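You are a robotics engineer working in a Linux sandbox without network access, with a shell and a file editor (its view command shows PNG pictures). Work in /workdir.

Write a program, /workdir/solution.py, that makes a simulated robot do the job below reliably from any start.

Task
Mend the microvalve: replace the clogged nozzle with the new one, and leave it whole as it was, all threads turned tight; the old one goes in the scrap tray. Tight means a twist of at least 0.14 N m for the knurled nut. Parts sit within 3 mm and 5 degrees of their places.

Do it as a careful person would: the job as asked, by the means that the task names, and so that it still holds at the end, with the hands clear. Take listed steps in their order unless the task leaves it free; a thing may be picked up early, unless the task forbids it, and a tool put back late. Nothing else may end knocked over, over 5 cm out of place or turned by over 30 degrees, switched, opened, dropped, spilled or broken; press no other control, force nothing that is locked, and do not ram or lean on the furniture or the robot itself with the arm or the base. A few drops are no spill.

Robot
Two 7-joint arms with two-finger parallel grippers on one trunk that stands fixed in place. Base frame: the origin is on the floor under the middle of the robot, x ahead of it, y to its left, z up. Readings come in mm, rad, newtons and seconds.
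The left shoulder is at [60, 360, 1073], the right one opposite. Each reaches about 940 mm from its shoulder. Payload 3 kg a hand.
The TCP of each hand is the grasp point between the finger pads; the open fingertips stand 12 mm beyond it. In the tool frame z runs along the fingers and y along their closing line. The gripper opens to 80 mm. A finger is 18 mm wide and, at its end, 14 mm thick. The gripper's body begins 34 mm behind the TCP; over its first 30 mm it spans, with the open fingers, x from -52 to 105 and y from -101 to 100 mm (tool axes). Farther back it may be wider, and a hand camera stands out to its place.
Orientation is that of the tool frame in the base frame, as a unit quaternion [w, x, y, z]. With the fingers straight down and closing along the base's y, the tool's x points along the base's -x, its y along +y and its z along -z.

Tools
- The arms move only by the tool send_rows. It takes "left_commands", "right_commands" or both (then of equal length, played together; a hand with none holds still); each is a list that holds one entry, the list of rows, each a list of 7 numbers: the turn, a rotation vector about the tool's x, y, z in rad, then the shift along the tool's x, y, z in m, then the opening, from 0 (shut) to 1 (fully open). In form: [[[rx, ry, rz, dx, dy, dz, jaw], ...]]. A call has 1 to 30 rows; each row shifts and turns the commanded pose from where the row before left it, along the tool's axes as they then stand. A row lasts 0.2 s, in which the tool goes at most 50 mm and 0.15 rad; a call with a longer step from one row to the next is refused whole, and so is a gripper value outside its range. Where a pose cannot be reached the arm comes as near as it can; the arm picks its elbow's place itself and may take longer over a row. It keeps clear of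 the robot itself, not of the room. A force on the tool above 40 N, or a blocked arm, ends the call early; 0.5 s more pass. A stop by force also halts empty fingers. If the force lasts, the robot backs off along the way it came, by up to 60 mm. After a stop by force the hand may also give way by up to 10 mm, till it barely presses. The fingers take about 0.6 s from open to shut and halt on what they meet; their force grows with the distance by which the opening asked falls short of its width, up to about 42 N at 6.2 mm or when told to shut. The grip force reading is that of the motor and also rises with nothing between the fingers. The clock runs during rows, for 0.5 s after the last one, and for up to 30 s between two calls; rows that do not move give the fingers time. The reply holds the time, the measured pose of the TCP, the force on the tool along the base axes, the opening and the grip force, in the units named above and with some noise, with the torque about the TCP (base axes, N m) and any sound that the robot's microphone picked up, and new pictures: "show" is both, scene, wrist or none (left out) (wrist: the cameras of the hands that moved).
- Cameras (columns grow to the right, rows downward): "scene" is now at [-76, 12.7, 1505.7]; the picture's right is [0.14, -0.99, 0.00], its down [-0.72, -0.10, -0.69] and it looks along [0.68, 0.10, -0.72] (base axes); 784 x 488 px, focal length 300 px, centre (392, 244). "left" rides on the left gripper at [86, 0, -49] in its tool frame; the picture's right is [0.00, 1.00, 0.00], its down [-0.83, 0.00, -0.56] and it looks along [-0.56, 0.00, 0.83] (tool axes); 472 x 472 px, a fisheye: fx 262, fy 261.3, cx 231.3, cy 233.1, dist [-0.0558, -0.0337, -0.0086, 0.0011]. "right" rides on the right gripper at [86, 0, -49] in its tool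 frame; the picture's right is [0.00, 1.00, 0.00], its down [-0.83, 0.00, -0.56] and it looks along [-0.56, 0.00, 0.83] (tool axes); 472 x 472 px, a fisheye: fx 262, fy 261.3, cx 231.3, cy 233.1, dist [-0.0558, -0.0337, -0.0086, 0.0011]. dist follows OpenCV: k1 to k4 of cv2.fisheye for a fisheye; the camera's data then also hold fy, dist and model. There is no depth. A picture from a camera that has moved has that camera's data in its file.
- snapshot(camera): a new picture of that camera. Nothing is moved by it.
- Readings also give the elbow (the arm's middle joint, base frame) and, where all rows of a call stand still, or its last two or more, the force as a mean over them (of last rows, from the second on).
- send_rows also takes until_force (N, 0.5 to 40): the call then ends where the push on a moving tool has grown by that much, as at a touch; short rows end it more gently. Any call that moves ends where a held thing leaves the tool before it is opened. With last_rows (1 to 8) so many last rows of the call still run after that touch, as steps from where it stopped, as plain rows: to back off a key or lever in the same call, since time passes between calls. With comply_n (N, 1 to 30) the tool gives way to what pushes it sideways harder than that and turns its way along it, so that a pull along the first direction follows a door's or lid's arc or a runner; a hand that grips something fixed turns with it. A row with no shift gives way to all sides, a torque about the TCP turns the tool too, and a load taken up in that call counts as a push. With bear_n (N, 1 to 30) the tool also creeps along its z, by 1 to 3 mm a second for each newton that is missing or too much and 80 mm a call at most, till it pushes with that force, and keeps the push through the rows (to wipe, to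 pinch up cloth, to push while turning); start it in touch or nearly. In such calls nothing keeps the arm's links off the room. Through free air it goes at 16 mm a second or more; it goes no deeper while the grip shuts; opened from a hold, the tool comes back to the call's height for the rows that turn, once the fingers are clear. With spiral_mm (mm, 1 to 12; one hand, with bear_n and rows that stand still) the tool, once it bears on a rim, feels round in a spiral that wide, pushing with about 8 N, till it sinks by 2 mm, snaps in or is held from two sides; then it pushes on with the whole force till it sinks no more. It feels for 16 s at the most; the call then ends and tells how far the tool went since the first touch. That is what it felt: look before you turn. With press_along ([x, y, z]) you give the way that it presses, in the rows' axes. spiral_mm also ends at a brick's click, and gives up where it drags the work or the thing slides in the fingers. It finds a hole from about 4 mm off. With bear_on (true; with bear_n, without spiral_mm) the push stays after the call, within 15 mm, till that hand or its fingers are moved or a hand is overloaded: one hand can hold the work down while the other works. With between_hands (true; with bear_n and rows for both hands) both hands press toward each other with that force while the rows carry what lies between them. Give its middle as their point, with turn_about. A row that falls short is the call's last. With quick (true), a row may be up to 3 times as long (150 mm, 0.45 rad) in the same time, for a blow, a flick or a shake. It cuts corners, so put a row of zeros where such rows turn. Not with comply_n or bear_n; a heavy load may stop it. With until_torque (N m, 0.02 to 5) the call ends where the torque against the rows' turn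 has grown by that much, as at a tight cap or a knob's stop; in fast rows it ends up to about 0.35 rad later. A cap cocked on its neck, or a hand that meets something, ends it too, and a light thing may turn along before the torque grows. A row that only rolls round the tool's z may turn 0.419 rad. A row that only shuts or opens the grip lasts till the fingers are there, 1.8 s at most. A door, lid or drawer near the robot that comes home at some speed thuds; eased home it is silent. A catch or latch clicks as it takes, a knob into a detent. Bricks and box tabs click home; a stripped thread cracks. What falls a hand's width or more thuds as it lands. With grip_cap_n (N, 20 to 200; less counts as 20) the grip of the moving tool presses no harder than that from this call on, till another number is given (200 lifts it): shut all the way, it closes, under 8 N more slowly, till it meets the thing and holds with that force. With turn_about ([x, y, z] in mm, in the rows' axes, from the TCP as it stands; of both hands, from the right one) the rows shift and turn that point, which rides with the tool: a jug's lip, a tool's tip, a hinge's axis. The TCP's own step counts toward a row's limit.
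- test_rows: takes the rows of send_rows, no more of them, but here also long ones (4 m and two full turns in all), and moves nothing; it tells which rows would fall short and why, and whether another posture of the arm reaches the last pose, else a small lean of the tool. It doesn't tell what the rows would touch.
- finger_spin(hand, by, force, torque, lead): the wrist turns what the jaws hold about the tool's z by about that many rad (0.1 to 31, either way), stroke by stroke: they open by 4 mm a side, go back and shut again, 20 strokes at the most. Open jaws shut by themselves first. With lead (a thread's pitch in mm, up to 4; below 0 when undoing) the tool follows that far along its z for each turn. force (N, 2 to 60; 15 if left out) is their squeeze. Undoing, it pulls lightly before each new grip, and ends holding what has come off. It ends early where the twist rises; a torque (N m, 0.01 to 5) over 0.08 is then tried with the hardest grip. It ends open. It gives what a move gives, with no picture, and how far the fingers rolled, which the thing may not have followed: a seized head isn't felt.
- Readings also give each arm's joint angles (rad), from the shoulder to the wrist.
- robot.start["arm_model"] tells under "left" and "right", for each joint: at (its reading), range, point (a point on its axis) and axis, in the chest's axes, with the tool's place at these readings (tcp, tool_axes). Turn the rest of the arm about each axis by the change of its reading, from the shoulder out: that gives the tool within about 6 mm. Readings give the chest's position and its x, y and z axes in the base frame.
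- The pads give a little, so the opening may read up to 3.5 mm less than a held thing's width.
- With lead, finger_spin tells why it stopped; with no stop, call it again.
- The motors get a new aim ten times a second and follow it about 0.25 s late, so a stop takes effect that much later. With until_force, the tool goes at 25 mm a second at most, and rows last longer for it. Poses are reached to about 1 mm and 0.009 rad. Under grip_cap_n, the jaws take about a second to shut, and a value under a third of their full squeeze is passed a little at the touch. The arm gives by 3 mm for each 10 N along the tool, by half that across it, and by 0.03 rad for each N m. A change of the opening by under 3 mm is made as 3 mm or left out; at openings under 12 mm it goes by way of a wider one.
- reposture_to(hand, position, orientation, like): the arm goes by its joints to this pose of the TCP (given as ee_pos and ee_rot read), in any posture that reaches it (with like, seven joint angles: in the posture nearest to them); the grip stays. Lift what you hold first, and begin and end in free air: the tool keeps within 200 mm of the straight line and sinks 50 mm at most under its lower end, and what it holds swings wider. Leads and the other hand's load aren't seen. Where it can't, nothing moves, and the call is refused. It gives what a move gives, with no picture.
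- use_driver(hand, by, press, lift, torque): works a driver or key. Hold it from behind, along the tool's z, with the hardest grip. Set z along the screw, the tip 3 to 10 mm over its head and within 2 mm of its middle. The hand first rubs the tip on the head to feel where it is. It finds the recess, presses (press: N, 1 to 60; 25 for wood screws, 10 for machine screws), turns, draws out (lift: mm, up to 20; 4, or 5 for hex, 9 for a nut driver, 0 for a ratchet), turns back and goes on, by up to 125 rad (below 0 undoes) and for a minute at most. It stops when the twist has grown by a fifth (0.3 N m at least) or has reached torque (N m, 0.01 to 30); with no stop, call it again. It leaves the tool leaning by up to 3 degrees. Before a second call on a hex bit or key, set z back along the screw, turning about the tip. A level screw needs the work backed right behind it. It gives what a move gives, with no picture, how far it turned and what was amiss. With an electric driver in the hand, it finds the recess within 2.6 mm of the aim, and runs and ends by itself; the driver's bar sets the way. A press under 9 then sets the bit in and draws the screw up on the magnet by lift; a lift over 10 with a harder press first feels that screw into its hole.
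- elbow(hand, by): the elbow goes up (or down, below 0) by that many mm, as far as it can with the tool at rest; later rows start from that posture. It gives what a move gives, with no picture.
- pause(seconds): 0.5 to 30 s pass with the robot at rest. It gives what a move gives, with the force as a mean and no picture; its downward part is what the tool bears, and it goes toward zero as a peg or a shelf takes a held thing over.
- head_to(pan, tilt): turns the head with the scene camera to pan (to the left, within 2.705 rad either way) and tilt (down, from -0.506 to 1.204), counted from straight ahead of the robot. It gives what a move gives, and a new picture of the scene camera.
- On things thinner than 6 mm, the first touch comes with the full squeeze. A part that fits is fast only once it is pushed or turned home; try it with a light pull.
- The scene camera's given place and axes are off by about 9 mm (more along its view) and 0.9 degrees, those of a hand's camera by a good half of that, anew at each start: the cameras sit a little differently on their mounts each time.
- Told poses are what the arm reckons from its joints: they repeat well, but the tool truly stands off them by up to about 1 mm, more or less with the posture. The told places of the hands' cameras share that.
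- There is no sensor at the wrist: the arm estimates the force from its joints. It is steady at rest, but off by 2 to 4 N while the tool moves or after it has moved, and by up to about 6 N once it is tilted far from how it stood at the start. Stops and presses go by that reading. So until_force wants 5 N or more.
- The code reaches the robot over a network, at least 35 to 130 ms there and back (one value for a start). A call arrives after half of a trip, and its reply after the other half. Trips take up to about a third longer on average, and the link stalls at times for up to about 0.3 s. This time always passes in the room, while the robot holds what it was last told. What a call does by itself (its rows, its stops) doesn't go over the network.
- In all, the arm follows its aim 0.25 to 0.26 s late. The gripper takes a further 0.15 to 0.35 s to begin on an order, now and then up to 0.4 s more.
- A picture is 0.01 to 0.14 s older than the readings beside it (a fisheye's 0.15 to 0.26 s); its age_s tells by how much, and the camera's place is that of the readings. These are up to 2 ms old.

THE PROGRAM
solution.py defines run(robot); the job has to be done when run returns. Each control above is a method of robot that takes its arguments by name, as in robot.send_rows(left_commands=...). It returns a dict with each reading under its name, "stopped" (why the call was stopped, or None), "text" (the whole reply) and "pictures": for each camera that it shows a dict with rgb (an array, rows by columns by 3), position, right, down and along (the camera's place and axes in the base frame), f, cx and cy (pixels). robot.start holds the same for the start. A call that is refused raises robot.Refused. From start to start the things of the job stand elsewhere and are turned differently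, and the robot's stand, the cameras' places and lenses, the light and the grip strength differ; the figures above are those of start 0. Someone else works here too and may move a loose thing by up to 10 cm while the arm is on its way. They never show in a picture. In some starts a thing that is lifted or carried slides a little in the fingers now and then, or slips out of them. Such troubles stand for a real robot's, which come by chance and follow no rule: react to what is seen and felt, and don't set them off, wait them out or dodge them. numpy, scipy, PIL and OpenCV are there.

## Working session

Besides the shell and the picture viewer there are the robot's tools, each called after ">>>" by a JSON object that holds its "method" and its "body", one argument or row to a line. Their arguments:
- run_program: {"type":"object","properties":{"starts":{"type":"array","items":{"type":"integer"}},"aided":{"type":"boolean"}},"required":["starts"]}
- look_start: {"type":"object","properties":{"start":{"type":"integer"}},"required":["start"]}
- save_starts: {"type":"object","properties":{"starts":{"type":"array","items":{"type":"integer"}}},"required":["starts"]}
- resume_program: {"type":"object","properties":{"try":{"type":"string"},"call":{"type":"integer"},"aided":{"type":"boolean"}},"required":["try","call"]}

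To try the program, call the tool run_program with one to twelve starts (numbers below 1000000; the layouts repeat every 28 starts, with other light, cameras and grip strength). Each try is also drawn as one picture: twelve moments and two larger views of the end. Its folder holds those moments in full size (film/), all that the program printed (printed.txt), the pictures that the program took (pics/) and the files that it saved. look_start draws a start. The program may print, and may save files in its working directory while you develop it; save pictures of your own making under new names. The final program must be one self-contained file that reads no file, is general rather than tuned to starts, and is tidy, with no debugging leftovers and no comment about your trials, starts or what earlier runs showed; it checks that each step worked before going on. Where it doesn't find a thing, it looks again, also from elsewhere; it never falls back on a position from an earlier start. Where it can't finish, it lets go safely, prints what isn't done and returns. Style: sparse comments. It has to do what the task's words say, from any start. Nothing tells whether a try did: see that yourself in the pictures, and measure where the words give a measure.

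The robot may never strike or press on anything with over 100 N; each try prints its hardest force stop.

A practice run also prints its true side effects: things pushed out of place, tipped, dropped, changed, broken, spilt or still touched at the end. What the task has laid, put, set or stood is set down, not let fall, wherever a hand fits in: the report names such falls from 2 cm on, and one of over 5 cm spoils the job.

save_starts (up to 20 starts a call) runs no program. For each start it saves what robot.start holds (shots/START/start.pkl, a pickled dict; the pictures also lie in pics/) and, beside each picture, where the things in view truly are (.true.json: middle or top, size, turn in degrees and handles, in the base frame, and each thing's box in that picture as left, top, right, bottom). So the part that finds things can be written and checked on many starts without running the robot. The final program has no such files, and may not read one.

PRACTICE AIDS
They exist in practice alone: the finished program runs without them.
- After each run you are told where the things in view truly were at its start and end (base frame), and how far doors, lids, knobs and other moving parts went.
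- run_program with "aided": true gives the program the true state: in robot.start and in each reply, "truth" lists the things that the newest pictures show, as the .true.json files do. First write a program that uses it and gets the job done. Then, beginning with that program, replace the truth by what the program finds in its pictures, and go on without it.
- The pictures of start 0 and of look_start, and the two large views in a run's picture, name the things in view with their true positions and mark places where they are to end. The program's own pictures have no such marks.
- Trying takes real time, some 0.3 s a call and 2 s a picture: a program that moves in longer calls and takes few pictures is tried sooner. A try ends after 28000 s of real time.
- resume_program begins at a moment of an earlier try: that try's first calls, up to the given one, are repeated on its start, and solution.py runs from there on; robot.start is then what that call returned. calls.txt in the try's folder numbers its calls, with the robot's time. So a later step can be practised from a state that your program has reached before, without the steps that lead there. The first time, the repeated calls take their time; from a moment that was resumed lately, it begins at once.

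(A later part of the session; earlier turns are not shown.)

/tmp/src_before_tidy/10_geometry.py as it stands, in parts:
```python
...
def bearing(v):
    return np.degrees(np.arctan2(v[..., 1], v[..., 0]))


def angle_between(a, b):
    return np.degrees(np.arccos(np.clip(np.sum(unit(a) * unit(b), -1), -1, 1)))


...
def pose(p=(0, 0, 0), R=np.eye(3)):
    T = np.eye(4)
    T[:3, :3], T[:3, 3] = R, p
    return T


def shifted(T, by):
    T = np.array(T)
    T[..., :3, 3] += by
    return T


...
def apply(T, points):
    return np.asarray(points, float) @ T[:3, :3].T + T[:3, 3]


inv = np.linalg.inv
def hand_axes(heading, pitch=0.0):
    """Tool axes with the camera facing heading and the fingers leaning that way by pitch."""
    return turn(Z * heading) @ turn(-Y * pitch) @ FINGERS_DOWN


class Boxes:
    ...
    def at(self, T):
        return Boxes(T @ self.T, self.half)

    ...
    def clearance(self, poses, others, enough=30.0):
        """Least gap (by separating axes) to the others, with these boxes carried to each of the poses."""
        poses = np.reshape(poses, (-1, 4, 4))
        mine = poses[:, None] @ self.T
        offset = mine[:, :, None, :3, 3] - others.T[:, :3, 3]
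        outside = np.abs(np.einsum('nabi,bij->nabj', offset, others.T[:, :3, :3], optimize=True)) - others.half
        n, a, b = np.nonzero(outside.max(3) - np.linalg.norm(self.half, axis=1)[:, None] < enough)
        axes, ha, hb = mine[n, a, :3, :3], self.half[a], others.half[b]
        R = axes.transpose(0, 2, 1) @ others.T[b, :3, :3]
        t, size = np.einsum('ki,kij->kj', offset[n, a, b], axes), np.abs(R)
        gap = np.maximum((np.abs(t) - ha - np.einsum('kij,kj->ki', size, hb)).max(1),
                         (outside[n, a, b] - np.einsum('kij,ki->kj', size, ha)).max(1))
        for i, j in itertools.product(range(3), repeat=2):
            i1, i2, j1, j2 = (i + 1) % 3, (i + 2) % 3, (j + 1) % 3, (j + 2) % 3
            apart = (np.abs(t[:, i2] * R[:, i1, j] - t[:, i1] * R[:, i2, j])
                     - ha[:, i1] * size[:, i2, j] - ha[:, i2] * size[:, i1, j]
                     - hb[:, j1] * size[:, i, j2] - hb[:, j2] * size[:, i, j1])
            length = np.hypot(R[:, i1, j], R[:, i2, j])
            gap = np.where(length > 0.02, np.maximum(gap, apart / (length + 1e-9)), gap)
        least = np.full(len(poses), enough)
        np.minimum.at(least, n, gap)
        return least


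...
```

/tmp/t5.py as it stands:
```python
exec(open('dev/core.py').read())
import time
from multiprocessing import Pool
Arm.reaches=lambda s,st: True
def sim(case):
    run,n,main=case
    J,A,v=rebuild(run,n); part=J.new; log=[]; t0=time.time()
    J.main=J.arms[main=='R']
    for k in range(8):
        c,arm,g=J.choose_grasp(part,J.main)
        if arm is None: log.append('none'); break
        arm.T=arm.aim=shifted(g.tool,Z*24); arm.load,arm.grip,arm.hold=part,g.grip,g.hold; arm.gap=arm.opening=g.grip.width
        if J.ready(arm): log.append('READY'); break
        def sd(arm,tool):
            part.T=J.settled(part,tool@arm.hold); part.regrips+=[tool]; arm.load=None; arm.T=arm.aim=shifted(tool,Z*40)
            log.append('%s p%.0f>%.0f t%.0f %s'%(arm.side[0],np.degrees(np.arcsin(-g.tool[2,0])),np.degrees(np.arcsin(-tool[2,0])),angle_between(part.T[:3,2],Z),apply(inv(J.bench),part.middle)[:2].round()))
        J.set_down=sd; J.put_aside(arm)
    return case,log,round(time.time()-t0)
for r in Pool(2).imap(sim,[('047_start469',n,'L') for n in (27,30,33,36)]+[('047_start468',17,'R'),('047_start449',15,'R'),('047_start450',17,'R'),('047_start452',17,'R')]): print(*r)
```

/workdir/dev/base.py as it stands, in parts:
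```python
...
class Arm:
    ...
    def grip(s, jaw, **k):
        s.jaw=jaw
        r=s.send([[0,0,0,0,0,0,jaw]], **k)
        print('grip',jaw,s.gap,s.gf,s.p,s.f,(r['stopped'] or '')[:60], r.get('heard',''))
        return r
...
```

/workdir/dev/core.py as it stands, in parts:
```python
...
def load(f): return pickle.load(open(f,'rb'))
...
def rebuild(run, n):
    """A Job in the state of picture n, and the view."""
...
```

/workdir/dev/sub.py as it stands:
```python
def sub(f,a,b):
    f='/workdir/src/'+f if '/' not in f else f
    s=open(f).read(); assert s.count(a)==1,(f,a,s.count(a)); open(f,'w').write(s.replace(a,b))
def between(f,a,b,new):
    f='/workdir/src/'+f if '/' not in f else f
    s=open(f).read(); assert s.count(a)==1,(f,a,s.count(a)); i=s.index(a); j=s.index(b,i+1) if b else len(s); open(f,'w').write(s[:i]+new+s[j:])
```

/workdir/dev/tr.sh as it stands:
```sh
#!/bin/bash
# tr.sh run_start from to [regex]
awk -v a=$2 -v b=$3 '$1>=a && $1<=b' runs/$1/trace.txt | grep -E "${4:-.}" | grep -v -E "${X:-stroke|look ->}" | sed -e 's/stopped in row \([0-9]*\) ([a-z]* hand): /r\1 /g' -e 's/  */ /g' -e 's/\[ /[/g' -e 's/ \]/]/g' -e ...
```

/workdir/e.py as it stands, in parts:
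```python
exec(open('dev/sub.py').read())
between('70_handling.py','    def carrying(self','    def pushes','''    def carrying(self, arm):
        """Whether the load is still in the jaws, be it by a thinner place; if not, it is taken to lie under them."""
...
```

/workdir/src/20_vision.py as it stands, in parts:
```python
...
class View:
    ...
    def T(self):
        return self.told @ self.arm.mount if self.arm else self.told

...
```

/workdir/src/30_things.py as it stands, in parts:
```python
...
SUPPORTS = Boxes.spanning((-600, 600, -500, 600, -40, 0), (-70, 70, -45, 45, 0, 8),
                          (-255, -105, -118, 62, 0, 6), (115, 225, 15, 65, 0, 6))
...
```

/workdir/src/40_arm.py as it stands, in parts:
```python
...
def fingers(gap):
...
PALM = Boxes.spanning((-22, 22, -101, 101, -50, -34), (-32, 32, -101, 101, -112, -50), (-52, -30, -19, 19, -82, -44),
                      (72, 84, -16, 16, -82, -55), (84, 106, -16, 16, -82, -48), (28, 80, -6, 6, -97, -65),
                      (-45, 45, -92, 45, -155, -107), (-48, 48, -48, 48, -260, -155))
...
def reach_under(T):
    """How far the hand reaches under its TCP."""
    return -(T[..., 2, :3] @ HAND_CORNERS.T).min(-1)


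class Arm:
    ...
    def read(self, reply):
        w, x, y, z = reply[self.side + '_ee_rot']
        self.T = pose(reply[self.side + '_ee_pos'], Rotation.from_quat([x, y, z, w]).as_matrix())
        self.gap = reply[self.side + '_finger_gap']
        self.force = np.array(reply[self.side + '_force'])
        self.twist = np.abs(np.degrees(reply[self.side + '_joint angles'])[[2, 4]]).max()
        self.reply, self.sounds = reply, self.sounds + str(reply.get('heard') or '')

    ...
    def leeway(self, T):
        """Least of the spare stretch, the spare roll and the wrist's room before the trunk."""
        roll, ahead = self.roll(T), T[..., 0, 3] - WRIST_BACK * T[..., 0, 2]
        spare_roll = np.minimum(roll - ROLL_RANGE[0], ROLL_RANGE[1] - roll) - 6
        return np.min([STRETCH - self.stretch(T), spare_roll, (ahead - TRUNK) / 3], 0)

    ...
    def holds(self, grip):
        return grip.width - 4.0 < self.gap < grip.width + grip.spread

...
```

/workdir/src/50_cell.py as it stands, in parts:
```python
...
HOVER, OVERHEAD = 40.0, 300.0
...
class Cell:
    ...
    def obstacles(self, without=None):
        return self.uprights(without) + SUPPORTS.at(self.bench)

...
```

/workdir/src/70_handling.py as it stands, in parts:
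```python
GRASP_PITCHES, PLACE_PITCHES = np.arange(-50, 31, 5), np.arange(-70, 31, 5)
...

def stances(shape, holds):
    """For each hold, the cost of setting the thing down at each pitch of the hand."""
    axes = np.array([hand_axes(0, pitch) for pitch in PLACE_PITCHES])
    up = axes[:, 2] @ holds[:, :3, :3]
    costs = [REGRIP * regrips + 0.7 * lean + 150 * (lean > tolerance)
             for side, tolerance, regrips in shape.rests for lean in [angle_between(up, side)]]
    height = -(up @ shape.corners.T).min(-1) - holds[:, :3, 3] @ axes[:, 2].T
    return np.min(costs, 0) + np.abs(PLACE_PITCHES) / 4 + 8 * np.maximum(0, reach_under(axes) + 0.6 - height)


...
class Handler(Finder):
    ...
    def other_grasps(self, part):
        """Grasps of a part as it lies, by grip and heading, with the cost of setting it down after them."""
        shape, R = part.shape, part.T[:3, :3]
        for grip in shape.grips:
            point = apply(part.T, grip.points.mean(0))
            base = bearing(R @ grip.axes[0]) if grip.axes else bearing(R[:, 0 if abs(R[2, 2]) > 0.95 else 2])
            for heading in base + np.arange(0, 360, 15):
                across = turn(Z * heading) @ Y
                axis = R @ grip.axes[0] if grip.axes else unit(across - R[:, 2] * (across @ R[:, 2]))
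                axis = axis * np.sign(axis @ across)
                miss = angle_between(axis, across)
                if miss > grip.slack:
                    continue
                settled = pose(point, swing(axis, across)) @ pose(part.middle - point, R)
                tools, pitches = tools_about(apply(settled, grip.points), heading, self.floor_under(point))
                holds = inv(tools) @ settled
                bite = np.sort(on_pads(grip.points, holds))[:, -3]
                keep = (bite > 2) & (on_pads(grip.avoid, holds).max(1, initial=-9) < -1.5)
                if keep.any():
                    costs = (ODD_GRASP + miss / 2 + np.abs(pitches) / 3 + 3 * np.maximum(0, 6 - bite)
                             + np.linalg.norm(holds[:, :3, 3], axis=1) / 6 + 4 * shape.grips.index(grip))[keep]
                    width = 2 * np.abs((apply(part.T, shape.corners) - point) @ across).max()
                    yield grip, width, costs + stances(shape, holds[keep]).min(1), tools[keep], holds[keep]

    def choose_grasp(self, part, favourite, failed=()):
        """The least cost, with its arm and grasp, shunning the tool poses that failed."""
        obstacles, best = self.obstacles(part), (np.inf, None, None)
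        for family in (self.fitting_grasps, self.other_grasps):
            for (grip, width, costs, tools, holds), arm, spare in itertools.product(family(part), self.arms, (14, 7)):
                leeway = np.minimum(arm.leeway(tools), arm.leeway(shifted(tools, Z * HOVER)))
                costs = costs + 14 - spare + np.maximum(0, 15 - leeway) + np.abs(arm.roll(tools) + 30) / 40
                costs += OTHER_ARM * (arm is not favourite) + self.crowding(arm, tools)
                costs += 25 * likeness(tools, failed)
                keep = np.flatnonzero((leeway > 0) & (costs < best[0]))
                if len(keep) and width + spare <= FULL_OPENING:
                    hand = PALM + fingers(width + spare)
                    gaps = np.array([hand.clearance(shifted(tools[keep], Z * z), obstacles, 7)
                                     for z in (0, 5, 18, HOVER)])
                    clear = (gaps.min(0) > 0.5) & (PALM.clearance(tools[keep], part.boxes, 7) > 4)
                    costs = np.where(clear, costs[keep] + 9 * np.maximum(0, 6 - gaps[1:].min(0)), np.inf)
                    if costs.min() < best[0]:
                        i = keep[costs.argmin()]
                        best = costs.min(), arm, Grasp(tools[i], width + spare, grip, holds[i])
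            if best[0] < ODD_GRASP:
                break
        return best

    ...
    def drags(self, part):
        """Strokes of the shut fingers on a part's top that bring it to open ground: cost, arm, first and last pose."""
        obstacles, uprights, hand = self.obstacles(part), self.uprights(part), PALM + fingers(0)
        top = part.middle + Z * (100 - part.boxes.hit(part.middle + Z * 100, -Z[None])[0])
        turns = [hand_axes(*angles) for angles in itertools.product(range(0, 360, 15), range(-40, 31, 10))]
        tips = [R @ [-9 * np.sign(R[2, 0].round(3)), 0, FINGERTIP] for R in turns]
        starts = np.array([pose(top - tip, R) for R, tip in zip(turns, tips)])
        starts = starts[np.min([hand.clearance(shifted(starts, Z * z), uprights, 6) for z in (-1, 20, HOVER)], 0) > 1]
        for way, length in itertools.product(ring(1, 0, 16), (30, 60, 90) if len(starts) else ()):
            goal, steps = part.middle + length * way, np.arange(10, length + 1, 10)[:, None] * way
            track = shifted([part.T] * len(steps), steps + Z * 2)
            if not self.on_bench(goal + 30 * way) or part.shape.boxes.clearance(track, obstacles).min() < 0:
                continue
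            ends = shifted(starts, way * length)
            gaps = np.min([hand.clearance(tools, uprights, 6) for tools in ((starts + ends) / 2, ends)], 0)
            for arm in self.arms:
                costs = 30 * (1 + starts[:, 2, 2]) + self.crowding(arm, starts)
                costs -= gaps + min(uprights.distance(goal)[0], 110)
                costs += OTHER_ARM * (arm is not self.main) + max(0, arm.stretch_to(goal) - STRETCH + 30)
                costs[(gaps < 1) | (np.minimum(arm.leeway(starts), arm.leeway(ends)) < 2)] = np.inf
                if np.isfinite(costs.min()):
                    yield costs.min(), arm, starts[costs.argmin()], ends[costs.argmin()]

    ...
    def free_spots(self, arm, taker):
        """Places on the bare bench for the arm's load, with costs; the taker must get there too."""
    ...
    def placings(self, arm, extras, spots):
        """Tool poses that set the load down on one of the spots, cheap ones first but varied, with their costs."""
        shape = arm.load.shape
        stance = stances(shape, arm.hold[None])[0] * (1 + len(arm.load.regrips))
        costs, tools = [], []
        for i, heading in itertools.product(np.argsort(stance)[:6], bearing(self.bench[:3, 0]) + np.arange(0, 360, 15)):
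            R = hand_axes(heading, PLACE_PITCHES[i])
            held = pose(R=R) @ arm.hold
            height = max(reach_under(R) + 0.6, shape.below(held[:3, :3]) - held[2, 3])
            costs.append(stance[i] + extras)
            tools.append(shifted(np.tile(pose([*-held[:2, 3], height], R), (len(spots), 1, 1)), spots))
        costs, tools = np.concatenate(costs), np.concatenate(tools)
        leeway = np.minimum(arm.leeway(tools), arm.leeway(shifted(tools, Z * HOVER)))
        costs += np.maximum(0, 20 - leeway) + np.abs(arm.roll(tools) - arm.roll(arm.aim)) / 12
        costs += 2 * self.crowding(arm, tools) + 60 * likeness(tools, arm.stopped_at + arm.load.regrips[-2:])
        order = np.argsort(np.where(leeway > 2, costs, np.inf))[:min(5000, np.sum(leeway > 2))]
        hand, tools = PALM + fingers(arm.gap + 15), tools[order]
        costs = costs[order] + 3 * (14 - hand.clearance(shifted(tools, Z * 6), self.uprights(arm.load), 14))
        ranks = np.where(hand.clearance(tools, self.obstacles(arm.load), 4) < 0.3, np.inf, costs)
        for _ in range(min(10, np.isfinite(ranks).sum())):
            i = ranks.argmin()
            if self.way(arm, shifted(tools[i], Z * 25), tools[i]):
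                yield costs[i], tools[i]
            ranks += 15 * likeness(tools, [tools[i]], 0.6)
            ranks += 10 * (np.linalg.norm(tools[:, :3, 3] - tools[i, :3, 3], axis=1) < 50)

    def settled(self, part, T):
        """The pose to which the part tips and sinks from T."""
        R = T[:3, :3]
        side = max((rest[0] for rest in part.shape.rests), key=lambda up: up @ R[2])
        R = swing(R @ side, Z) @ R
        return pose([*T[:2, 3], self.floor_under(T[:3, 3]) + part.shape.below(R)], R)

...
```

```bash
cd /workdir && cat > /tmp/t6.py <<'E'
exec(open('dev/core.py').read())
Arm.reaches=lambda s,st: True
J,A,v=rebuild('047_start469',36); part=J.new
c,arm,g=J.choose_grasp(part,J.main); print(c,g.hold[:3,3])
arm.T=arm.aim=shifted(g.tool,Z*24); arm.load,arm.grip,arm.hold=part,g.grip,g.hold; arm.gap=arm.opening=g.grip.width
print(dict(zip(PLACE_PITCHES.tolist(),stances(part.shape,arm.hold[None])[0].round().tolist())))
P=lambda T: round(float(np.degrees(np.arcsin(-T[2,0]))))
for cost,tool in J.placings(arm,*J.free_spots(arm,J.main)):
    part.T=J.settled(part,tool@arm.hold); c,a,g2=J.choose_grasp(part,J.main)
    print(round(cost),apply(inv(J.bench),part.middle).round(),'h',round(bearing(-tool[:3,0])),'p',P(tool),'t',round(angle_between(part.T[:3,2],Z)),'->',round(c),P(g2.tool),stances(part.shape,g2.hold[None]).min().round())
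E
python3 /tmp/t6.py
```

```text
111.33729190147575 [ 6.8  -0.    6.64]
{-70: 362.0, -65: 317.0, -60: 270.0, -55: 224.0, -50: 201.0, -45: 203.0, -40: 205.0, -35: 208.0, -30: 210.0, -25: 98.0, -20: 94.0, -15: 90.0, -10: 87.0, -5: 88.0, 0: 89.0, 5: 226.0, 10: 231.0, 15: 236.0, 20: 241.0, 25: 245.0, 30: 250.0}
138 [ -70. -110.    7.] h -105 p 0 t 103 -> 110 0 85.0
152 [-130. -150.    7.] h -60 p 0 t 103 -> 106 30 46.0
157 [-230. -150.    7.] h -150 p -5 t 103 -> 111 0 85.0
148 [ -70. -110.    7.] h 45 p -5 t 103 -> 118 0 85.0
157 [-130. -150.    7.] h 150 p 0 t 103 -> 117 0 85.0
138 [ -70. -110.    7.] h -105 p 0 t 103 -> 110 0 85.0
164 [-250. -150.    7.] h 0 p -5 t 103 -> 94 30 47.0
152 [-130. -150.    7.] h -60 p 0 t 103 -> 106 30 46.0
157 [-230. -150.    7.] h -150 p -5 t 103 -> 111 0 85.0
148 [ -70. -110.    7.] h 45 p -5 t 103 -> 118 0 85.0
```

```bash
cd /workdir && python3 - <<'E'
exec(open('dev/sub.py').read())
sub('70_handling.py', '''def stances(shape, holds):
    """For each hold, the cost of setting the thing down at each pitch of the hand."""
    axes = np.array(''', '''def stances(part, holds):
    """For each hold, the cost of setting the part down at each pitch of the hand; it grows with every regrip."""
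    shape, axes = part.shape, np.array(''')
sub('70_handling.py', '''    return np.min(costs, 0) + np.abs(PLACE_PITCHES) / 4 + 8 * np.maximum(0, reach_under(axes) + 0.6 - height)
''', '''    drop = np.maximum(0, reach_under(axes) + 0.6 - height)
    return (np.min(costs, 0) + np.abs(PLACE_PITCHES) / 4 + 8 * drop) * (1 + len(part.regrips))
''')
sub('70_handling.py', 'stances(shape, holds[keep])', 'stances(part, holds[keep])')
sub('70_handling.py', 'stances(shape, arm.hold[None])[0] * (1 + len(arm.load.regrips))', 'stances(arm.load, arm.hold[None])[0]')
E
OMP_NUM_THREADS=1 python3 /tmp/t5.py; grep -n "5 \* REGRIP" src/*.py
```

```text
('047_start469', 27, 'L') ['l p-0>-0 t90 [ -70. -110.]', 'l p20>-50 t0 [-210. -150.]', 'READY'] 11
('047_start469', 30, 'L') ['l p-50>-45 t90 [ -70. -110.]', 'l p15>-55 t0 [-210. -150.]', 'READY'] 10
('047_start469', 33, 'L') ['l p5>-5 t90 [ -70. -110.]', 'l p20>-50 t0 [-210. -150.]', 'READY'] 11
('047_start469', 36, 'L') ['l p-0>-0 t103 [ -70. -110.]', 'l p10>-0 t90 [-130. -150.]', 'l p-45>-45 t90 [ -70. -110.]', 'l p-45>-45 t90 [-230. -150.]', 'l p-50>-45 t90 [-270. -150.]', 'l p-50>-50 t90 [ -70. -110.]', 'l p-50>-50 t90 [-230. -150.]', 'l p-50>-50 t90 [-250. -150.]'] 65
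('047_start468', 17, 'R') ['r p-0>-0 t90 [130. -30.]', 'r p25>-45 t0 [ -70. -110.]', 'READY'] 15
('047_start449', 15, 'R') ['r p15>-60 t0 [ -10. -130.]', 'READY'] 2
('047_start450', 17, 'R') ['r p-5>-5 t90 [130. -30.]', 'r p15>-60 t0 [-170. -190.]', 'READY'] 18
('047_start452', 17, 'R') ['r p-0>-50 t0 [ -50. -150.]', 'READY'] 8
src/70_handling.py:340:            further = min(self.choose_grasp(part, taker)[0], 5 * REGRIP)
```

```bash
cd /workdir && cat > /tmp/t6.py <<'E'
exec(open('dev/core.py').read())
Arm.reaches=lambda s,st: True
J,A,v=rebuild('047_start469',30); part=J.new
P=lambda T: round(float(np.degrees(np.arcsin(-T[2,0]))))
c,arm,g=J.choose_grasp(part,J.main); print(c,g.hold[:3,3],P(g.tool),g.grip.width)
arm.T=arm.aim=shifted(g.tool,Z*24); arm.load,arm.grip,arm.hold=part,g.grip,g.hold; arm.gap=arm.opening=g.grip.width
print(dict(zip(PLACE_PITCHES.tolist(),stances(part,arm.hold[None])[0].round().tolist())))
for cost,tool in J.placings(arm,*J.free_spots(arm,J.main)):
    part.T=J.settled(part,tool@arm.hold); c,a,g2=J.choose_grasp(part,J.main)
    print(round(cost),apply(inv(J.bench),part.middle).round(),'h',round(bearing(-tool[:3,0])),'p',P(tool),'t',round(angle_between(part.T[:3,2],Z)),'->',round(c),P(g2.tool))
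ex,spots=J.free_spots(arm,J.main); print(apply(inv(J.bench),spots[:12]).round()[:,:2].tolist(), ex[:12].round())
for p in (20,25,30):
    ok=[]
    for h in range(0,360,15):
        R=hand_axes(h,p); tools=shifted(np.tile(pose([0,0,reach_under(R)+.6],R),(len(spots),1,1)),spots)
        lw=np.minimum(arm.leeway(tools),arm.leeway(shifted(tools,Z*HOVER)))>2; cl=(PALM+fingers(32)).clearance(tools,J.obstacles(part),4)>=.3
        ok.append((int(lw.sum()),int((lw&cl).sum())))
    print(p,reach_under(R).round(1),ok)
E
python3 /tmp/t6.py
```

```text
75.84122642685561 [-8.71 -0.    1.44] -50 17
{-70: 389.0, -65: 214.0, -60: 164.0, -55: 113.0, -50: 93.0, -45: 95.0, -40: 97.0, -35: 99.0, -30: 206.0, -25: 202.0, -20: 197.0, -15: 192.0, -10: 188.0, -5: 183.0, 0: 178.0, 5: 176.0, 10: 174.0, 15: 171.0, 20: 19.0, 25: 28.0, 30: 37.0}
153 [ -70. -110.    8.] h 150 p -45 t 90 -> 67 15
161 [-210. -150.    8.] h -105 p -40 t 90 -> 68 -50
170 [-130. -150.    8.] h -30 p -40 t 90 -> 78 -45
174 [-270. -150.    8.] h -150 p -45 t 90 -> 69 -50
153 [ -70. -110.    8.] h 150 p -45 t 90 -> 67 15
161 [-210. -150.    8.] h -105 p -40 t 90 -> 68 -50
170 [-130. -150.    8.] h -30 p -40 t 90 -> 78 -45
187 [-270. -150.    8.] h 30 p -45 t 90 -> 69 15
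183 [-210. -150.    8.] h 90 p -45 t 90 -> 68 20
153 [ -70. -110.    8.] h 150 p -45 t 90 -> 67 15
[[-50.0, -90.0], [-70.0, -110.0], [-70.0, -90.0], [-130.0, -150.0], [-50.0, -110.0], [-210.0, -150.0], [-30.0, -90.0], [-230.0, -150.0], [-70.0, -130.0], [-250.0, -150.0], [-10.0, -90.0], [-270.0, -150.0]] [48. 48. 51. 59. 60. 64. 65. 66. 66. 68. 76. 78.]
20 14.4 [(33, 0), (30, 0), (27, 0), (24, 0), (21, 0), (0, 0), (0, 0), (0, 0), (1, 0), (14, 0), (13, 0), (14, 0), (14, 0), (16, 0), (17, 0), (19, 0), (22, 0), (25, 0), (29, 0), (32, 0), (36, 0), (37, 0), (37, 0), (36, 0)]
25 14.7 [(37, 0), (33, 0), (27, 0), (24, 0), (21, 0), (0, 0), (0, 0), (0, 0), (1, 0), (12, 0), (11, 0), (12, 0), (12, 0), (14, 0), (16, 0), (18, 0), (22, 0), (25, 0), (31, 0), (35, 0), (37, 0), (37, 0), (37, 0), (37, 0)]
30 14.9 [(37, 0), (34, 0), (27, 0), (24, 0), (20, 0), (0, 0), (0, 0), (0, 0), (1, 0), (10, 0), (9, 0), (10, 0), (10, 0), (12, 0), (14, 0), (17, 0), (21, 0), (25, 0), (32, 0), (37, 0), (38, 0), (38, 0), (38, 0), (38, 0)]
```

```bash
cd /workdir && cat >> /tmp/t6.py <<'E'
print('----')
for p in (0,20,-50):
    R=hand_axes(0,p); tools=shifted(np.tile(pose([0,0,reach_under(R)+.6],R),(len(spots),1,1)),spots)
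    print(p,(PALM+fingers(32)).clearance(tools,J.obstacles(part),4)[:14].round(2), (PALM+fingers(32)).clearance(tools,SUPPORTS.at(J.bench),4)[:14].round(2))
print(J.bench.round(4))
E
python3 /tmp/t6.py | sed -n '/----/,$p'
```

```text
----
0 [ 0  0  0  0 -6  0  0  0  0  0  0  0  0  0] [0 0 0 0 0 0 0 0 0 0 0 0 0 0]
20 [-7 -3 -7  0 -7  0 -7  0  0  0 -7  0  0  0] [0 0 0 0 0 0 0 0 0 0 0 0 0 0]
-50 [-32 -16 -23 -24 -23  -2 -41  -2 -26  -2 -43  -2 -15  -6] [-4  0 -4  0  0 -2 -4 -2  0 -2 -4 -2  0  0]
[[  0.71   0.7    0.   765.95]
 [ -0.7    0.71   0.    44.  ]
 [  0.     0.     1.   720.  ]
 [  0.     0.     0.     1.  ]]
```

```bash
cd /workdir && grep -n "clearance(" src/*.py | cut -c1-165; python3 - <<'E'
exec(open('dev/sub.py').read())
sub('10_geometry.py', 'least = np.full(len(poses), enough)', 'least = np.full(len(poses), float(enough))')
sub('70_handling.py', '(gaps.min(0) > 0.5) & (PALM.clearance(tools[keep], part.boxes, 7) > 4)', '(gaps.min(0) > 0.9) & (PALM.clearance(tools[keep], part.boxes, 7) > 5)')
sub('70_handling.py', 'for z in (-1, 20, HOVER)], 0) > 1]', 'for z in (-1, 20, HOVER)], 0) > 2]')
E
OMP_NUM_THREADS=1 python3 /tmp/t5.py; grep -n "np.full\|np.zeros(" src/*.py | cut -c1-150
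```

```text
src/10_geometry.py:115:    def clearance(self, poses, others, enough=30.0):
src/50_cell.py:77:            at_ends = body.clearance([start, goal], obstacles).min()
src/50_cell.py:79:                    and body.clearance(across, obstacles).min() >= margin
src/50_cell.py:80:                    and body.clearance(upright, obstacles).min() >= min(margin, at_ends) - 2):
src/50_cell.py:116:        costs[arm.body().clearance(poses, self.obstacles()) < 14] = np.inf
src/60_finding.py:285:        return np.ptp(floors) > 2 or part.shape.boxes.clearance(T, self.uprights(part))[0] < 4
src/70_handling.py:94:                    gaps = np.array([hand.clearance(shifted(tools[keep], Z * z), obstacles, 7)
src/70_handling.py:96:                    clear = (gaps.min(0) > 0.5) & (PALM.clearance(tools[keep], part.boxes, 7) > 4)
src/70_handling.py:113:        room = (PALM + fingers(shape.grips[0].width + 8)).clearance(shifted(tools, Z * 4), VALVE.at(self.bench))
src/70_handling.py:181:        starts = starts[np.min([hand.clearance(shifted(starts, Z * z), uprights, 6) for z in (-1, 20, HOVER)], 0) > 1]
src/70_handling.py:185:            if not self.on_bench(goal + 30 * way) or part.shape.boxes.clearance(track, obstacles).min() < 0:
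src/70_handling.py:188:            gaps = np.min([hand.clearance(tools, uprights, 6) for tools in ((starts + ends) / 2, ends)], 0)
src/70_handling.py:293:        costs = costs[order] + 3 * (14 - hand.clearance(shifted(tools, Z * 6), self.uprights(arm.load), 14))
src/70_handling.py:294:        ranks = np.where(hand.clearance(tools, self.obstacles(arm.load), 4) < 0.3, np.inf, costs)
('047_start469', 27, 'L') ['l p-0>-0 t90 [ -70. -110.]', 'l p20>-50 t0 [-210. -150.]', 'READY'] 10
('047_start469', 30, 'L') ['l p-50>20 t0 [ -70. -110.]', 'READY'] 1
('047_start469', 33, 'L') ['l p5>-5 t90 [ -70. -110.]', 'l p20>-50 t0 [-210. -150.]', 'READY'] 10
('047_start469', 36, 'L') ['l p-0>-10 t90 [-230. -150.]', 'l p20>-50 t0 [ -70. -110.]', 'READY'] 9
('047_start468', 17, 'R') ['r p-0>-0 t90 [130. -30.]', 'r p25>-55 t0 [ -70. -110.]', 'READY'] 14
('047_start449', 15, 'R') ['r p20>-50 t0 [ -10. -130.]', 'READY'] 2
('047_start450', 17, 'R') ['r p-5>-5 t90 [130. -30.]', 'r p25>-50 t0 [ -10. -190.]', 'READY'] 18
('047_start452', 17, 'R') ['r p-0>-50 t0 [ -50. -150.]', 'READY'] 9
src/10_geometry.py:107:        depth = np.full(len(rays), np.inf)
src/10_geometry.py:134:        least = np.full(len(poses), float(enough))
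src/10_geometry.py:144:    return np.column_stack([radius * np.cos(a), radius * np.sin(a), np.full(sides, float(z))])
src/20_vision.py:77:        mask = np.zeros(self.level.shape, np.uint8)
src/20_vision.py:100:    off = np.full(len(rays), np.inf)
src/20_vision.py:129:    x = np.zeros(len(freedom))
src/20_vision.py:154:        return np.zeros((0, 3))
src/30_things.py:24:    def __init__(self, axes, width, points, slack, avoid=np.zeros((0, 3)), spread=2.0):
src/30_things.py:63:             Grip([Z], 29, np.zeros((3, 3)), 10)]
src/60_finding.py:115:        x = np.zeros(12)
src/60_finding.py:175:        terms, best = np.column_stack([np.ones(len(points)), points[:, 0], points[:, 2]]), np.zeros(0, bool)
src/70_handling.py:56:            yield shape.grips[0], width, np.zeros(len(holds)), upright @ inv(holds), holds
```

```bash
cd /workdir && python3 - <<'E'
exec(open('dev/sub.py').read())
sub('70_handling.py', '''+ 8 * drop) * (1''', '''+ 8 * drop + 200 * (drop > 4)) * (1''')
E
grep -c '.\{121,\}' src/70_handling.py; OMP_NUM_THREADS=1 python3 /tmp/t5.py | cut -c1-130; dev/build.sh dev/trace.py; cat dev/drops.py
```

```text
0
('047_start469', 27, 'L') ['l p-0>-0 t90 [ -70. -110.]', 'l p20>-50 t0 [-210. -150.]', 'READY'] 11
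('047_start469', 30, 'L') ['l p-50>20 t0 [ -70. -110.]', 'READY'] 2
('047_start469', 33, 'L') ['l p5>-5 t90 [ -70. -110.]', 'l p20>-50 t0 [-210. -150.]', 'READY'] 10
('047_start469', 36, 'L') ['l p-0>-10 t90 [-230. -150.]', 'l p20>-50 t0 [ -70. -110.]', 'READY'] 10
('047_start468', 17, 'R') ['r p-0>-0 t90 [130. -30.]', 'r p25>-55 t0 [ -70. -110.]', 'READY'] 15
('047_start449', 15, 'R') ['r p20>-50 t0 [ -10. -130.]', 'READY'] 2
('047_start450', 17, 'R') ['r p-5>-5 t90 [130. -30.]', 'r p25>-50 t0 [ -10. -190.]', 'READY'] 19
('047_start452', 17, 'R') ['r p-0>-50 t0 [ -50. -150.]', 'READY'] 9
1988 solution.py

# ---- development: lets every part fall once on its way
DROPPED = set()
_travel = Job.travel
def travel(self, arm, goal):
    part = arm.load
    if part is None or part in DROPPED or DEV['rng'].random() > (0.9 if part is self.plate else 0.55):
        if part: DROPPED.add(part)
        return _travel(self, arm, goal)
    DROPPED.add(part); rng = DEV['rng']
    for _ in range(200):
        xy = rng.uniform([-120, -110], [120, 90]); clear = self.uprights(part).distance(apply(self.bench, [*xy, 20]))[0]
        T = pose(apply(self.bench, [*xy, rng.uniform(70, 150)]), turn([*rng.uniform(-25, 25, 2), 0]) @ hand_axes(rng.uniform(0, 360)))
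        if 0.8 * part.shape.radius < clear < part.shape.radius + 45 and arm.leeway(T) > 0 and arm.body().clearance(T, self.obstacles())[0] > 10 and self.way(arm, T): break
    else: return _travel(self, arm, goal)
    _travel(self, arm, T)
    say('NOTE DROP', part.name, fmt(arm.T))
    arm.jaws(arm.grip.width + 20); arm.jaws(0.0); arm.go(shifted(T, Z * 25))
    return False
Job.travel = travel
def run(robot):
    DEV['rng'] = np.random.default_rng(int(robot.start['pictures']['scene']['rgb'].sum()))
    job = Job(robot); skip = False
    for name, step in job.steps():
        if skip and 'hood' not in name: continue
        try: step()
        except Exception as e:
            say('NOTE FAIL', name, traceback.format_exc()[-600:] if not isinstance(e, Trouble) else e); print('FAIL', name, repr(e)); skip = True
            try: job.clear_hands()
            except Exception: break
    job.clear_hands()
```

>>> {"method": "run_program", "body": {
  "starts": [477,478,480,481,496,497,505,506,524,525,502,488],
  "aided": true
}}

```text
start 477: the program ran to its end; ended at 917 s after 368 calls; force stops 0; side effects: none; picture: runs/048_start477/film.png
truly, at the start (base frame, mm): nozzle middle [580.0, -13.0, 728.0], turned 165.0 degrees; nozzle hood middle [660.0, 9.0, 802.0], turned -45.0 degrees; scrap top [656.0, -159.0, 724.0], turned 111.0 degrees; leaflet middle [736.0, 216.0, 853.0], turned -45.0 degrees; scrap tray middle [656.0, -159.0, 731.0], turned 111.0 degrees
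truly, at the end (base frame, mm): nozzle middle [660.0, 10.0, 800.0], turned -105.0 degrees; nozzle hood middle [660.0, 9.0, 802.0], turned -45.0 degrees; clogged nozzle middle [657.0, -161.0, 738.0], turned -60.0 degrees; scrap top [656.0, -159.0, 724.0], turned 111.0 degrees
truly, parts that move: door lever turns from 0 (shut) to 40 (open) degrees: -0 at the start, -0 to -0 on the way, -0 at the end
real 1569 s, 30 pictures

start 478: the program ran to its end; ended at 573 s after 249 calls; force stops 0; side effects: none; picture: runs/048_start478/film.png
truly, at the start (base frame, mm): nozzle middle [671.0, 99.0, 728.0], turned -103.0 degrees; nozzle hood middle [624.0, 45.0, 802.0], turned -45.0 degrees; scrap top [593.0, -126.0, 724.0], turned -8.0 degrees; scrap tray middle [593.0, -126.0, 731.0], turned -8.0 degrees; leaflet middle [830.0, 124.0, 853.0], turned -47.0 degrees
truly, at the end (base frame, mm): nozzle middle [671.0, 93.0, 727.0], turned -168.0 degrees; heater plate middle [426.0, -27.0, 724.0], turned -45.0 degrees; nozzle hood middle [739.0, -195.0, 744.0], turned -60.0 degrees; knurled nut middle [512.0, -25.0, 727.0], turned 66.0 degrees; knurled nut middle [695.0, -68.0, 727.0], turned 56.0 degrees; clogged nozzle middle [594.0, -126.0, 738.0], turned -60.0 degrees; scrap top [593.0, -126.0, 724.0], turned -8.0 degrees; door lever middle [573.0, 801.0, 1021.0], turned to -0.0 degrees (shut 0.0, open 40.0)
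truly, parts that move: door lever turns from 0 (shut) to 40 (open) degrees: -0 at the start, -0 to -0 on the way, -0 at the end
Stopped: the new nozzle could not be picked up. Not done: seat the new nozzle, put the heater plate back, screw the second nut on tight, screw the first nut on tight, snap the hood on, check the scrap tray
real 985 s, 35 pictures

start 480: the program ran to its end; ended at 884 s after 366 calls; force stops 0; side effects: none; picture: runs/048_start480/film.png
truly, at the start (base frame, mm): nozzle middle [504.0, 57.0, 737.0], turned -12.0 degrees; nozzle hood middle [624.0, 45.0, 802.0], turned -45.0 degrees; scrap top [689.0, -137.0, 724.0], turned -69.0 degrees; leaflet middle [854.0, 140.0, 853.0], turned -44.0 degrees; scrap tray middle [689.0, -137.0, 731.0], turned -69.0 degrees
truly, at the end (base frame, mm): nozzle middle [624.0, 45.0, 800.0], turned 15.0 degrees; nozzle hood middle [624.0, 45.0, 802.0], turned -45.0 degrees; clogged nozzle middle [690.0, -138.0, 738.0], turned -60.0 degrees; scrap top [689.0, -137.0, 724.0], turned -69.0 degrees; door lever middle [573.0, 801.0, 1021.0], turned to -0.0 degrees (shut 0.0, open 40.0)
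truly, parts that move: door lever turns from 0 (shut) to 40 (open) degrees: -0 at the start, -0 to -0 on the way, -0 at the end
real 1512 s, 33 pictures

start 481: the program ran to its end; ended at 888 s after 353 calls; force stops 0; side effects: none; picture: runs/048_start481/film.png
truly, at the start (base frame, mm): nozzle middle [574.0, -402.0, 734.0], turned -37.0 degrees; nozzle hood middle [473.0, -310.0, 802.0], turned -90.0 degrees; scrap top [355.0, -475.0, 724.0], turned 20.0 degrees; scrap tray middle [355.0, -475.0, 731.0], turned 20.0 degrees
truly, at the end (base frame, mm): nozzle middle [473.0, -310.0, 800.0], turned 31.0 degrees; nozzle hood middle [473.0, -310.0, 802.0], turned -90.0 degrees; clogged nozzle middle [358.0, -479.0, 738.0], turned -120.0 degrees; scrap top [355.0, -475.0, 724.0], turned 20.0 degrees; scrap tray middle [355.0, -475.0, 731.0], turned 20.0 degrees
real 1525 s, 28 pictures

start 496: the program ran to its end; ended at 935 s after 394 calls; force stops 0; side effects: none; picture: runs/048_start496/film.png
truly, at the start (base frame, mm): nozzle middle [466.0, 121.0, 728.0], turned -165.0 degrees; nozzle hood middle [523.0, 40.0, 802.0], turned -90.0 degrees; scrap top [389.0, -117.0, 724.0], turned -69.0 degrees; leaflet middle [723.0, 2.0, 853.0], turned -97.0 degrees; scrap tray middle [389.0, -117.0, 731.0], turned -69.0 degrees
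truly, at the end (base frame, mm): nozzle middle [523.0, 41.0, 800.0], turned 30.0 degrees; nozzle hood middle [523.0, 40.0, 802.0], turned -90.0 degrees; clogged nozzle middle [389.0, -117.0, 738.0], turned -90.0 degrees; scrap top [389.0, -117.0, 724.0], turned -69.0 degrees
real 1616 s, 33 pictures

start 497: the program ran to its end; ended at 1116 s after 502 calls; force stops 0; side effects: none; picture: runs/048_start497/film.png
truly, at the start (base frame, mm): nozzle middle [679.0, 73.0, 730.0], turned -119.0 degrees; nozzle hood middle [766.0, 45.0, 802.0], turned -45.0 degrees; scrap top [830.0, -150.0, 724.0], turned -29.0 degrees
truly, at the end (base frame, mm): heater plate middle [767.0, 45.0, 800.0], turned -46.0 degrees; nozzle hood middle [766.0, 45.0, 802.0], turned -45.0 degrees; knurled nut middle [745.0, 66.0, 812.0], turned 150.0 degrees; clogged nozzle middle [833.0, -150.0, 738.0], turned -102.0 degrees; scrap top [830.0, -150.0, 724.0], turned -29.0 degrees
real 1722 s, 52 pictures

start 505: the program ran to its end; ended at 875 s after 358 calls; force stops 0; side effects: none; picture: runs/048_start505/film.png
truly, at the start (base frame, mm): nozzle middle [580.0, -13.0, 728.0], turned 165.0 degrees; nozzle hood middle [660.0, 9.0, 802.0], turned -45.0 degrees; scrap top [656.0, -159.0, 724.0], turned 111.0 degrees; leaflet middle [736.0, 216.0, 853.0], turned -45.0 degrees; scrap tray middle [656.0, -159.0, 731.0], turned 111.0 degrees
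truly, at the end (base frame, mm): nozzle middle [660.0, 9.0, 800.0], turned -106.0 degrees; nozzle hood middle [660.0, 9.0, 802.0], turned -45.0 degrees; clogged nozzle middle [657.0, -161.0, 738.0], turned -60.0 degrees; scrap top [656.0, -159.0, 724.0], turned 111.0 degrees
truly, parts that move: door lever turns from 0 (shut) to 40 (open) degrees: -0 at the start, -0 to -0 on the way, -0 at the end
real 1600 s, 30 pictures

start 506: the program ran to its end; ended at 910 s after 390 calls; force stops 0; side effects: none; picture: runs/048_start506/film.png
truly, at the start (base frame, mm): nozzle middle [671.0, 99.0, 728.0], turned -103.0 degrees; nozzle hood middle [624.0, 45.0, 802.0], turned -45.0 degrees; scrap top [593.0, -126.0, 724.0], turned -8.0 degrees; scrap tray middle [593.0, -126.0, 731.0], turned -8.0 degrees; leaflet middle [830.0, 124.0, 853.0], turned -47.0 degrees
truly, at the end (base frame, mm): nozzle middle [625.0, 45.0, 800.0], turned 75.0 degrees; nozzle hood middle [624.0, 45.0, 802.0], turned -45.0 degrees; clogged nozzle middle [594.0, -125.0, 738.0], turned -60.0 degrees; scrap top [593.0, -126.0, 724.0], turned -8.0 degrees; door lever middle [573.0, 801.0, 1021.0], turned to -0.0 degrees (shut 0.0, open 40.0)
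truly, parts that move: door lever turns from 0 (shut) to 40 (open) degrees: -0 at the start, -0 to -0 on the way, -0 at the end
real 1559 s, 34 pictures

start 524: the program ran to its end; ended at 900 s after 390 calls; force stops 0; side effects: none; picture: runs/048_start524/film.png
truly, at the start (base frame, mm): nozzle middle [466.0, 121.0, 728.0], turned -165.0 degrees; nozzle hood middle [523.0, 40.0, 802.0], turned -90.0 degrees; scrap top [389.0, -117.0, 724.0], turned -69.0 degrees; leaflet middle [723.0, 2.0, 853.0], turned -97.0 degrees; scrap tray middle [389.0, -117.0, 731.0], turned -69.0 degrees
truly, at the end (base frame, mm): nozzle middle [523.0, 41.0, 800.0], turned 149.0 degrees; nozzle hood middle [523.0, 40.0, 802.0], turned -90.0 degrees; clogged nozzle middle [389.0, -117.0, 738.0], turned -90.0 degrees; scrap top [389.0, -117.0, 724.0], turned -69.0 degrees
real 1643 s, 33 pictures

start 525: the program ran to its end; ended at 1089 s after 474 calls; force stops 0; side effects: none; picture: runs/048_start525/film.png
truly, at the start (base frame, mm): nozzle middle [679.0, 73.0, 730.0], turned -119.0 degrees; nozzle hood middle [766.0, 45.0, 802.0], turned -45.0 degrees; scrap top [830.0, -150.0, 724.0], turned -29.0 degrees; scrap tray middle [830.0, -150.0, 731.0], turned -29.0 degrees
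truly, at the end (base frame, mm): heater plate middle [766.0, 45.0, 800.0], turned -46.0 degrees; nozzle hood middle [766.0, 45.0, 802.0], turned -45.0 degrees; knurled nut middle [745.0, 66.0, 812.0], turned 143.0 degrees; clogged nozzle middle [810.0, -140.0, 738.0], turned -61.0 degrees; scrap top [830.0, -150.0, 724.0], turned -29.0 degrees
real 1716 s, 49 pictures

start 502: the program ran to its end; ended at 886 s after 360 calls; force stops 0; side effects: none; picture: runs/048_start502/film.png
truly, at the start (base frame, mm): nozzle middle [667.0, 114.0, 742.0], turned 29.0 degrees; nozzle hood middle [695.0, 45.0, 802.0], turned -45.0 degrees; scrap top [598.0, -37.0, 724.0], turned -39.0 degrees; scrap tray middle [598.0, -37.0, 731.0], turned -39.0 degrees; leaflet middle [864.0, 248.0, 853.0], turned -65.0 degrees
truly, at the end (base frame, mm): nozzle middle [695.0, 45.0, 800.0], turned 75.0 degrees; nozzle hood middle [695.0, 45.0, 802.0], turned -45.0 degrees; clogged nozzle middle [598.0, -38.0, 738.0], turned -45.0 degrees; scrap top [598.0, -37.0, 724.0], turned -39.0 degrees
real 1560 s, 30 pictures

start 488: the program ran to its end; ended at 840 s after 352 calls; force stops 0; side effects: none; picture: runs/048_start488/film.png
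truly, at the start (base frame, mm): nozzle middle [679.0, 234.0, 734.0], turned 129.0 degrees; nozzle hood middle [624.0, 186.0, 802.0], turned -45.0 degrees; scrap top [598.0, 16.0, 724.0], turned 177.0 degrees; scrap tray middle [598.0, 16.0, 731.0], turned 177.0 degrees; leaflet middle [859.0, 318.0, 853.0], turned -57.0 degrees
truly, at the end (base frame, mm): nozzle hood middle [624.0, 186.0, 802.0], turned -45.0 degrees; clogged nozzle middle [598.0, 16.0, 738.0], turned -60.0 degrees; scrap top [598.0, 16.0, 724.0], turned 177.0 degrees
real 1473 s, 32 pictures
```

```bash
cd /workdir && N=50 W=170 X="stroke|look ->|TEXT|untwist|withdraw" dev/tr.sh 048_start478 365 900; echo; N=50 W=150 X="stroke|look ->|TEXT|untwist|withdraw|feel|choose_grasp|locate|put_aside|confirm" dev/tr.sh 048_start497 360 720
```

```text
 365 confirm heater plate v14 -> True <[-90.4 -189.9 4.5] y0 t0@-49> err[0.8 0.2 0.3] dyaw0 tt0
 365 > take_off clogged nozzle
 376 feel <[-0. 0. 80.5] h-150 p-0> 7 -> False <[-0.4 -0.5 80.4] h-150 p0> j53 gap28.5 
 378 grasp grip17 -> True <[-0.4 -0.4 80.7] h-150 p0> j53 gap16.2 
 379 > scrap
 382 confirm scrap tray v15 -> True <[97.9 -143.1 11.] y37 t0@37> err[0.3 -0.4 -0.2] dyaw0 tt0
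 382 > set_down R <[98.1 -142.8 18.7] h-165 p-0>
 388 feel <[98.1 -142.8 10.7] h-165 p-0> 6 -> True <[98.1 -142.5 18.6] h-165 p-0> j59 gap16.2 r12 the force on the t 
 391 confirm clogged nozzle v16 -> True <[97.8 -142. 18.5] y-14 t0@-18> err[-0. 0.4 0.3] dyaw1 tt0
 391 in_tray -> True 
 391 > put_on new nozzle
 391 choose_grasp -> (123.0,R,<[-3. 60. 13.] h88 p-0> open36 grip17 hold[-12. -0. 4.5]) 
 402 confirm new nozzle v17 -> True <[-5.1 72.8 8.5] y-78 t90@102> err[1.4 0.3 0.3] dyaw-19 tt90
 409 feel <[-3.2 61. 13.] h87 p0> 7 -> False <[-2.9 61.8 12.9] h87 p-0> j33 gap35.4 
 411 grasp grip17 -> True <[-3. 61.8 13.1] h87 p-0> j33 gap19.8 
 413 > put_aside R
 413 choose_grasp -> (69.3,R,<[-189.5 -171.9 15.4] h-75 p20> open34 grip17 hold[4.2 -0. 5.8]) 
 413 choose_grasp -> (83.6,R,<[211.8 -194.5 15.4] h-150 p20> open40 grip17 hold[4.2 0. 5.8]) 
 413 choose_grasp -> (105.4,R,<[-76.8 -91.8 13.] h-165 p-0> open34 grip17 hold[7. -0. 4.5]) 
 413 choose_grasp -> (69.6,R,<[-186.1 -172.2 17.] h150 p-50> open34 grip17 hold[-9.5 -0. 2.1]) 
 413 choose_grasp -> (69.3,R,<[269. -191.7 15.4] h-120 p20> open34 grip17 hold[4.2 -0. 5.8]) 
 413 choose_grasp -> (67.6,R,<[11.7 -189. 15.4] h30 p20> open34 grip17 hold[4.2 0. 5.8]) 
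 413 choose_grasp -> (66.6,R,<[-109.5 -148.1 15.4] h75 p20> open34 grip17 hold[4.2 0. 5.8]) 
 413 choose_grasp -> (103.8,R,<[213.8 -194.3 17.2] h75 p-40> open40 grip17 hold[-9.1 -0. 3.8]) 
 413 choose_grasp -> (84.7,R,<[197.4 -34.2 17.7] h150 p5> open34 grip12 hold[-7.7 -0. 9.9]) 
 413 choose_grasp -> (105.4,R,<[-76.8 -91.8 13.] h-165 p-0> open34 grip17 hold[7. -0. 4.5]) 
 413 > set_down R <[-187.1 -180.8 13.1] h105 p-0>
 423 STOP <[-14.7 45.2 128.3] h88 p0> j33 gap0.0 r4 the held thing left 
 424 > locate new nozzle
 431 measure new nozzle (v18,v19) [1.6 64.6 11.6] -> (1.0,<[-0.8 68. 7.5] y-107 t103@155>) m0.98 err[1.2 -0.1 0.3] dyaw16 tt103
 431 choose_grasp -> (inf,None,None) 
 431 > drag_free new nozzle
 431 > locate new nozzle
 446 measure new nozzle (v20,v21) [3.9 64. 11.6] -> (1.0,<[-1. 68.1 7.3] y126 t103@154>) m0.97 err[1.1 0.1 0.1] dyaw9 tt103
 446 choose_grasp -> (inf,None,None) 
 446 > drag_free new nozzle
 446 > locate new nozzle
 461 measure new nozzle (v22,v23) [0.9 64.9 11.6] -> (0.9,<[-1.2 68.2 7.1] y-108 t103@156>) m0.94 err[1. 0.3 -0.1] dyaw15 tt103
 461 choose_grasp -> (inf,None,None) 
 461 > drag_free new nozzle
 461 > locate new nozzle
 477 measure new nozzle (v24,v25) [4. 63.8 11.6] -> (1.0,<[-1. 67.8 7.4] y128 t103@154>) m0.97 err[0.9 -0.1 0.2] dyaw11 tt103
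 477 choose_grasp -> (inf,None,None) 
 477 > drag_free new nozzle
 477 > locate new nozzle
 492 measure new nozzle (v26,v27) [0.8 64.9 11.6] -> (1.0,<[-1.2 68.3 6.9] y-108 t103@155>) m0.96 err[1. 0.4 -0.3] dyaw15 tt103
 492 choose_grasp -> (inf,None,None) 
 492 > drag_free new nozzle
 492 > locate new nozzle
 508 measure new nozzle (v28,v29) [3.7 63.8 11.6] -> (1.0,<[-1.1 67.9 7.4] y-110 t103@154>) m0.97 err[0.9 0. 0.2] dyaw13 tt103

 361 > take_off clogged nozzle
 374 grasp grip17 -> True <[-0.5 0.4 80.] h30 p0> j12 gap16.2 
 375 > scrap
 375 > set_down L <[-130.2 -150. 14.] h-0 p-0>
 386 in_tray -> False 
 392 > calibrate R
 417 adjust_mount -> True mount [1.2 4.4 1.8] [-0.38, -0.04, -0.07] hood [652.9 -82.5 742.8] err[-0.1 0.5 -1.2] dyaw-0 tt0
 442 measure clogged nozzle (v18,v19) [-135.3 -149.6 11.6] -> (0.8,<[-130.2 -150. 14.5] y-30 t0@-30>) m0.76 err[-0.4 -0.2 0.3] dyaw0 tt0
 470 grasp grip17 -> True <[-131. -148.9 13.7] h120 p-0> j21 gap16.2 
 475 > set_down R <[184.6 -91.1 19.4] h90 p10>
 491 measure clogged nozzle (v22,v23) [186.7 -90.1 11.6] -> (0.7,<[186.1 -88.3 9.4] y164 t47@64>) m0.66 err[2.3 0.4 -8.8] dyaw-19 tt0
 491 in_tray -> True 
 491 > put_on new nozzle
 519 measure new nozzle (v24,v25) [-88.1 -43.3 11.6] -> (0.8,<[-81.2 -41.3 8.5] y-168 t90@12>) m0.75 err[-0.1 -0.8 -1.7] dyaw26 tt85
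 531 grasp grip17 -> True <[-88. -42.9 13.] h-4 p-0> j28 gap20.1 
 533 > set_down L <[-72. -102.5 13.6] h-75 p5>
 556 measure new nozzle (v27,v28) [-70.7 -102.5 11.6] -> (0.9,<[-66.7 -110.3 7.7] y39 t103@-59>) m0.85 err[-0.5 0.1 0.5] dyaw15 tt103
 570 grasp grip17 -> True <[-73.2 -100.7 18.1] h-59 p-10> j43 gap18.5 
 571 > set_down L <[-226.6 -137.4 16.6] h-105 p-0>
 595 measure new nozzle (v30,v31) [-226.7 -142.4 11.6] -> (0.8,<[-229.1 -149.6 9.8] y-14 t90@-104>) m0.80 err[-0.2 -0.2 1.6] dyaw-0 tt90
 610 grasp grip17 -> True <[-228.5 -149.5 16.1] h-105 p-45> j95 gap18.5 
 611 > set_down L <[-76.5 -110. 17.5] h-0 p25>
 629 measure new nozzle (v33,v34) [-76.7 -110.4 11.6] -> (0.9,<[-74.8 -109.7 14.5] y1 t0@1>) m0.89 err[0.2 -0.7 0.3] dyaw0 tt0
 640 grasp grip17 -> True <[-74.1 -109.9 13.6] h32 p0> j31 gap16.2 
 645 check_hold L -> None v36 hold [0.4 0. -1.8] tilt -0.5 err[-0.7 0.4 0.7] dyaw0 tt0
 645 > insert L
 651 seated new nozzle -> True 
 651 > put_on heater plate
 662 grasp grip24 -> True <[-270.2 -189.6 14.7] h-15 p0> j50 gap23.4 
 667 check_hold L -> None v39 hold [-0.6 -0. 10.] tilt 0.2 err[0.3 -0.2 0.1] dyaw0 tt0
 667 > insert L
 676 seated heater plate -> True 
 676 > put_on nut
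 686 grasp grip20 -> True <[-169.7 -170.7 15.6] h-15 p-0> j41 gap19.8 
 690 check_hold L -> None v42 hold [0.1 0. 8.4] tilt 0.0 err[0.5 -0.6 -0.] dyaw-23 tt1
 690 > insert L
 696 > screw_on nut
```

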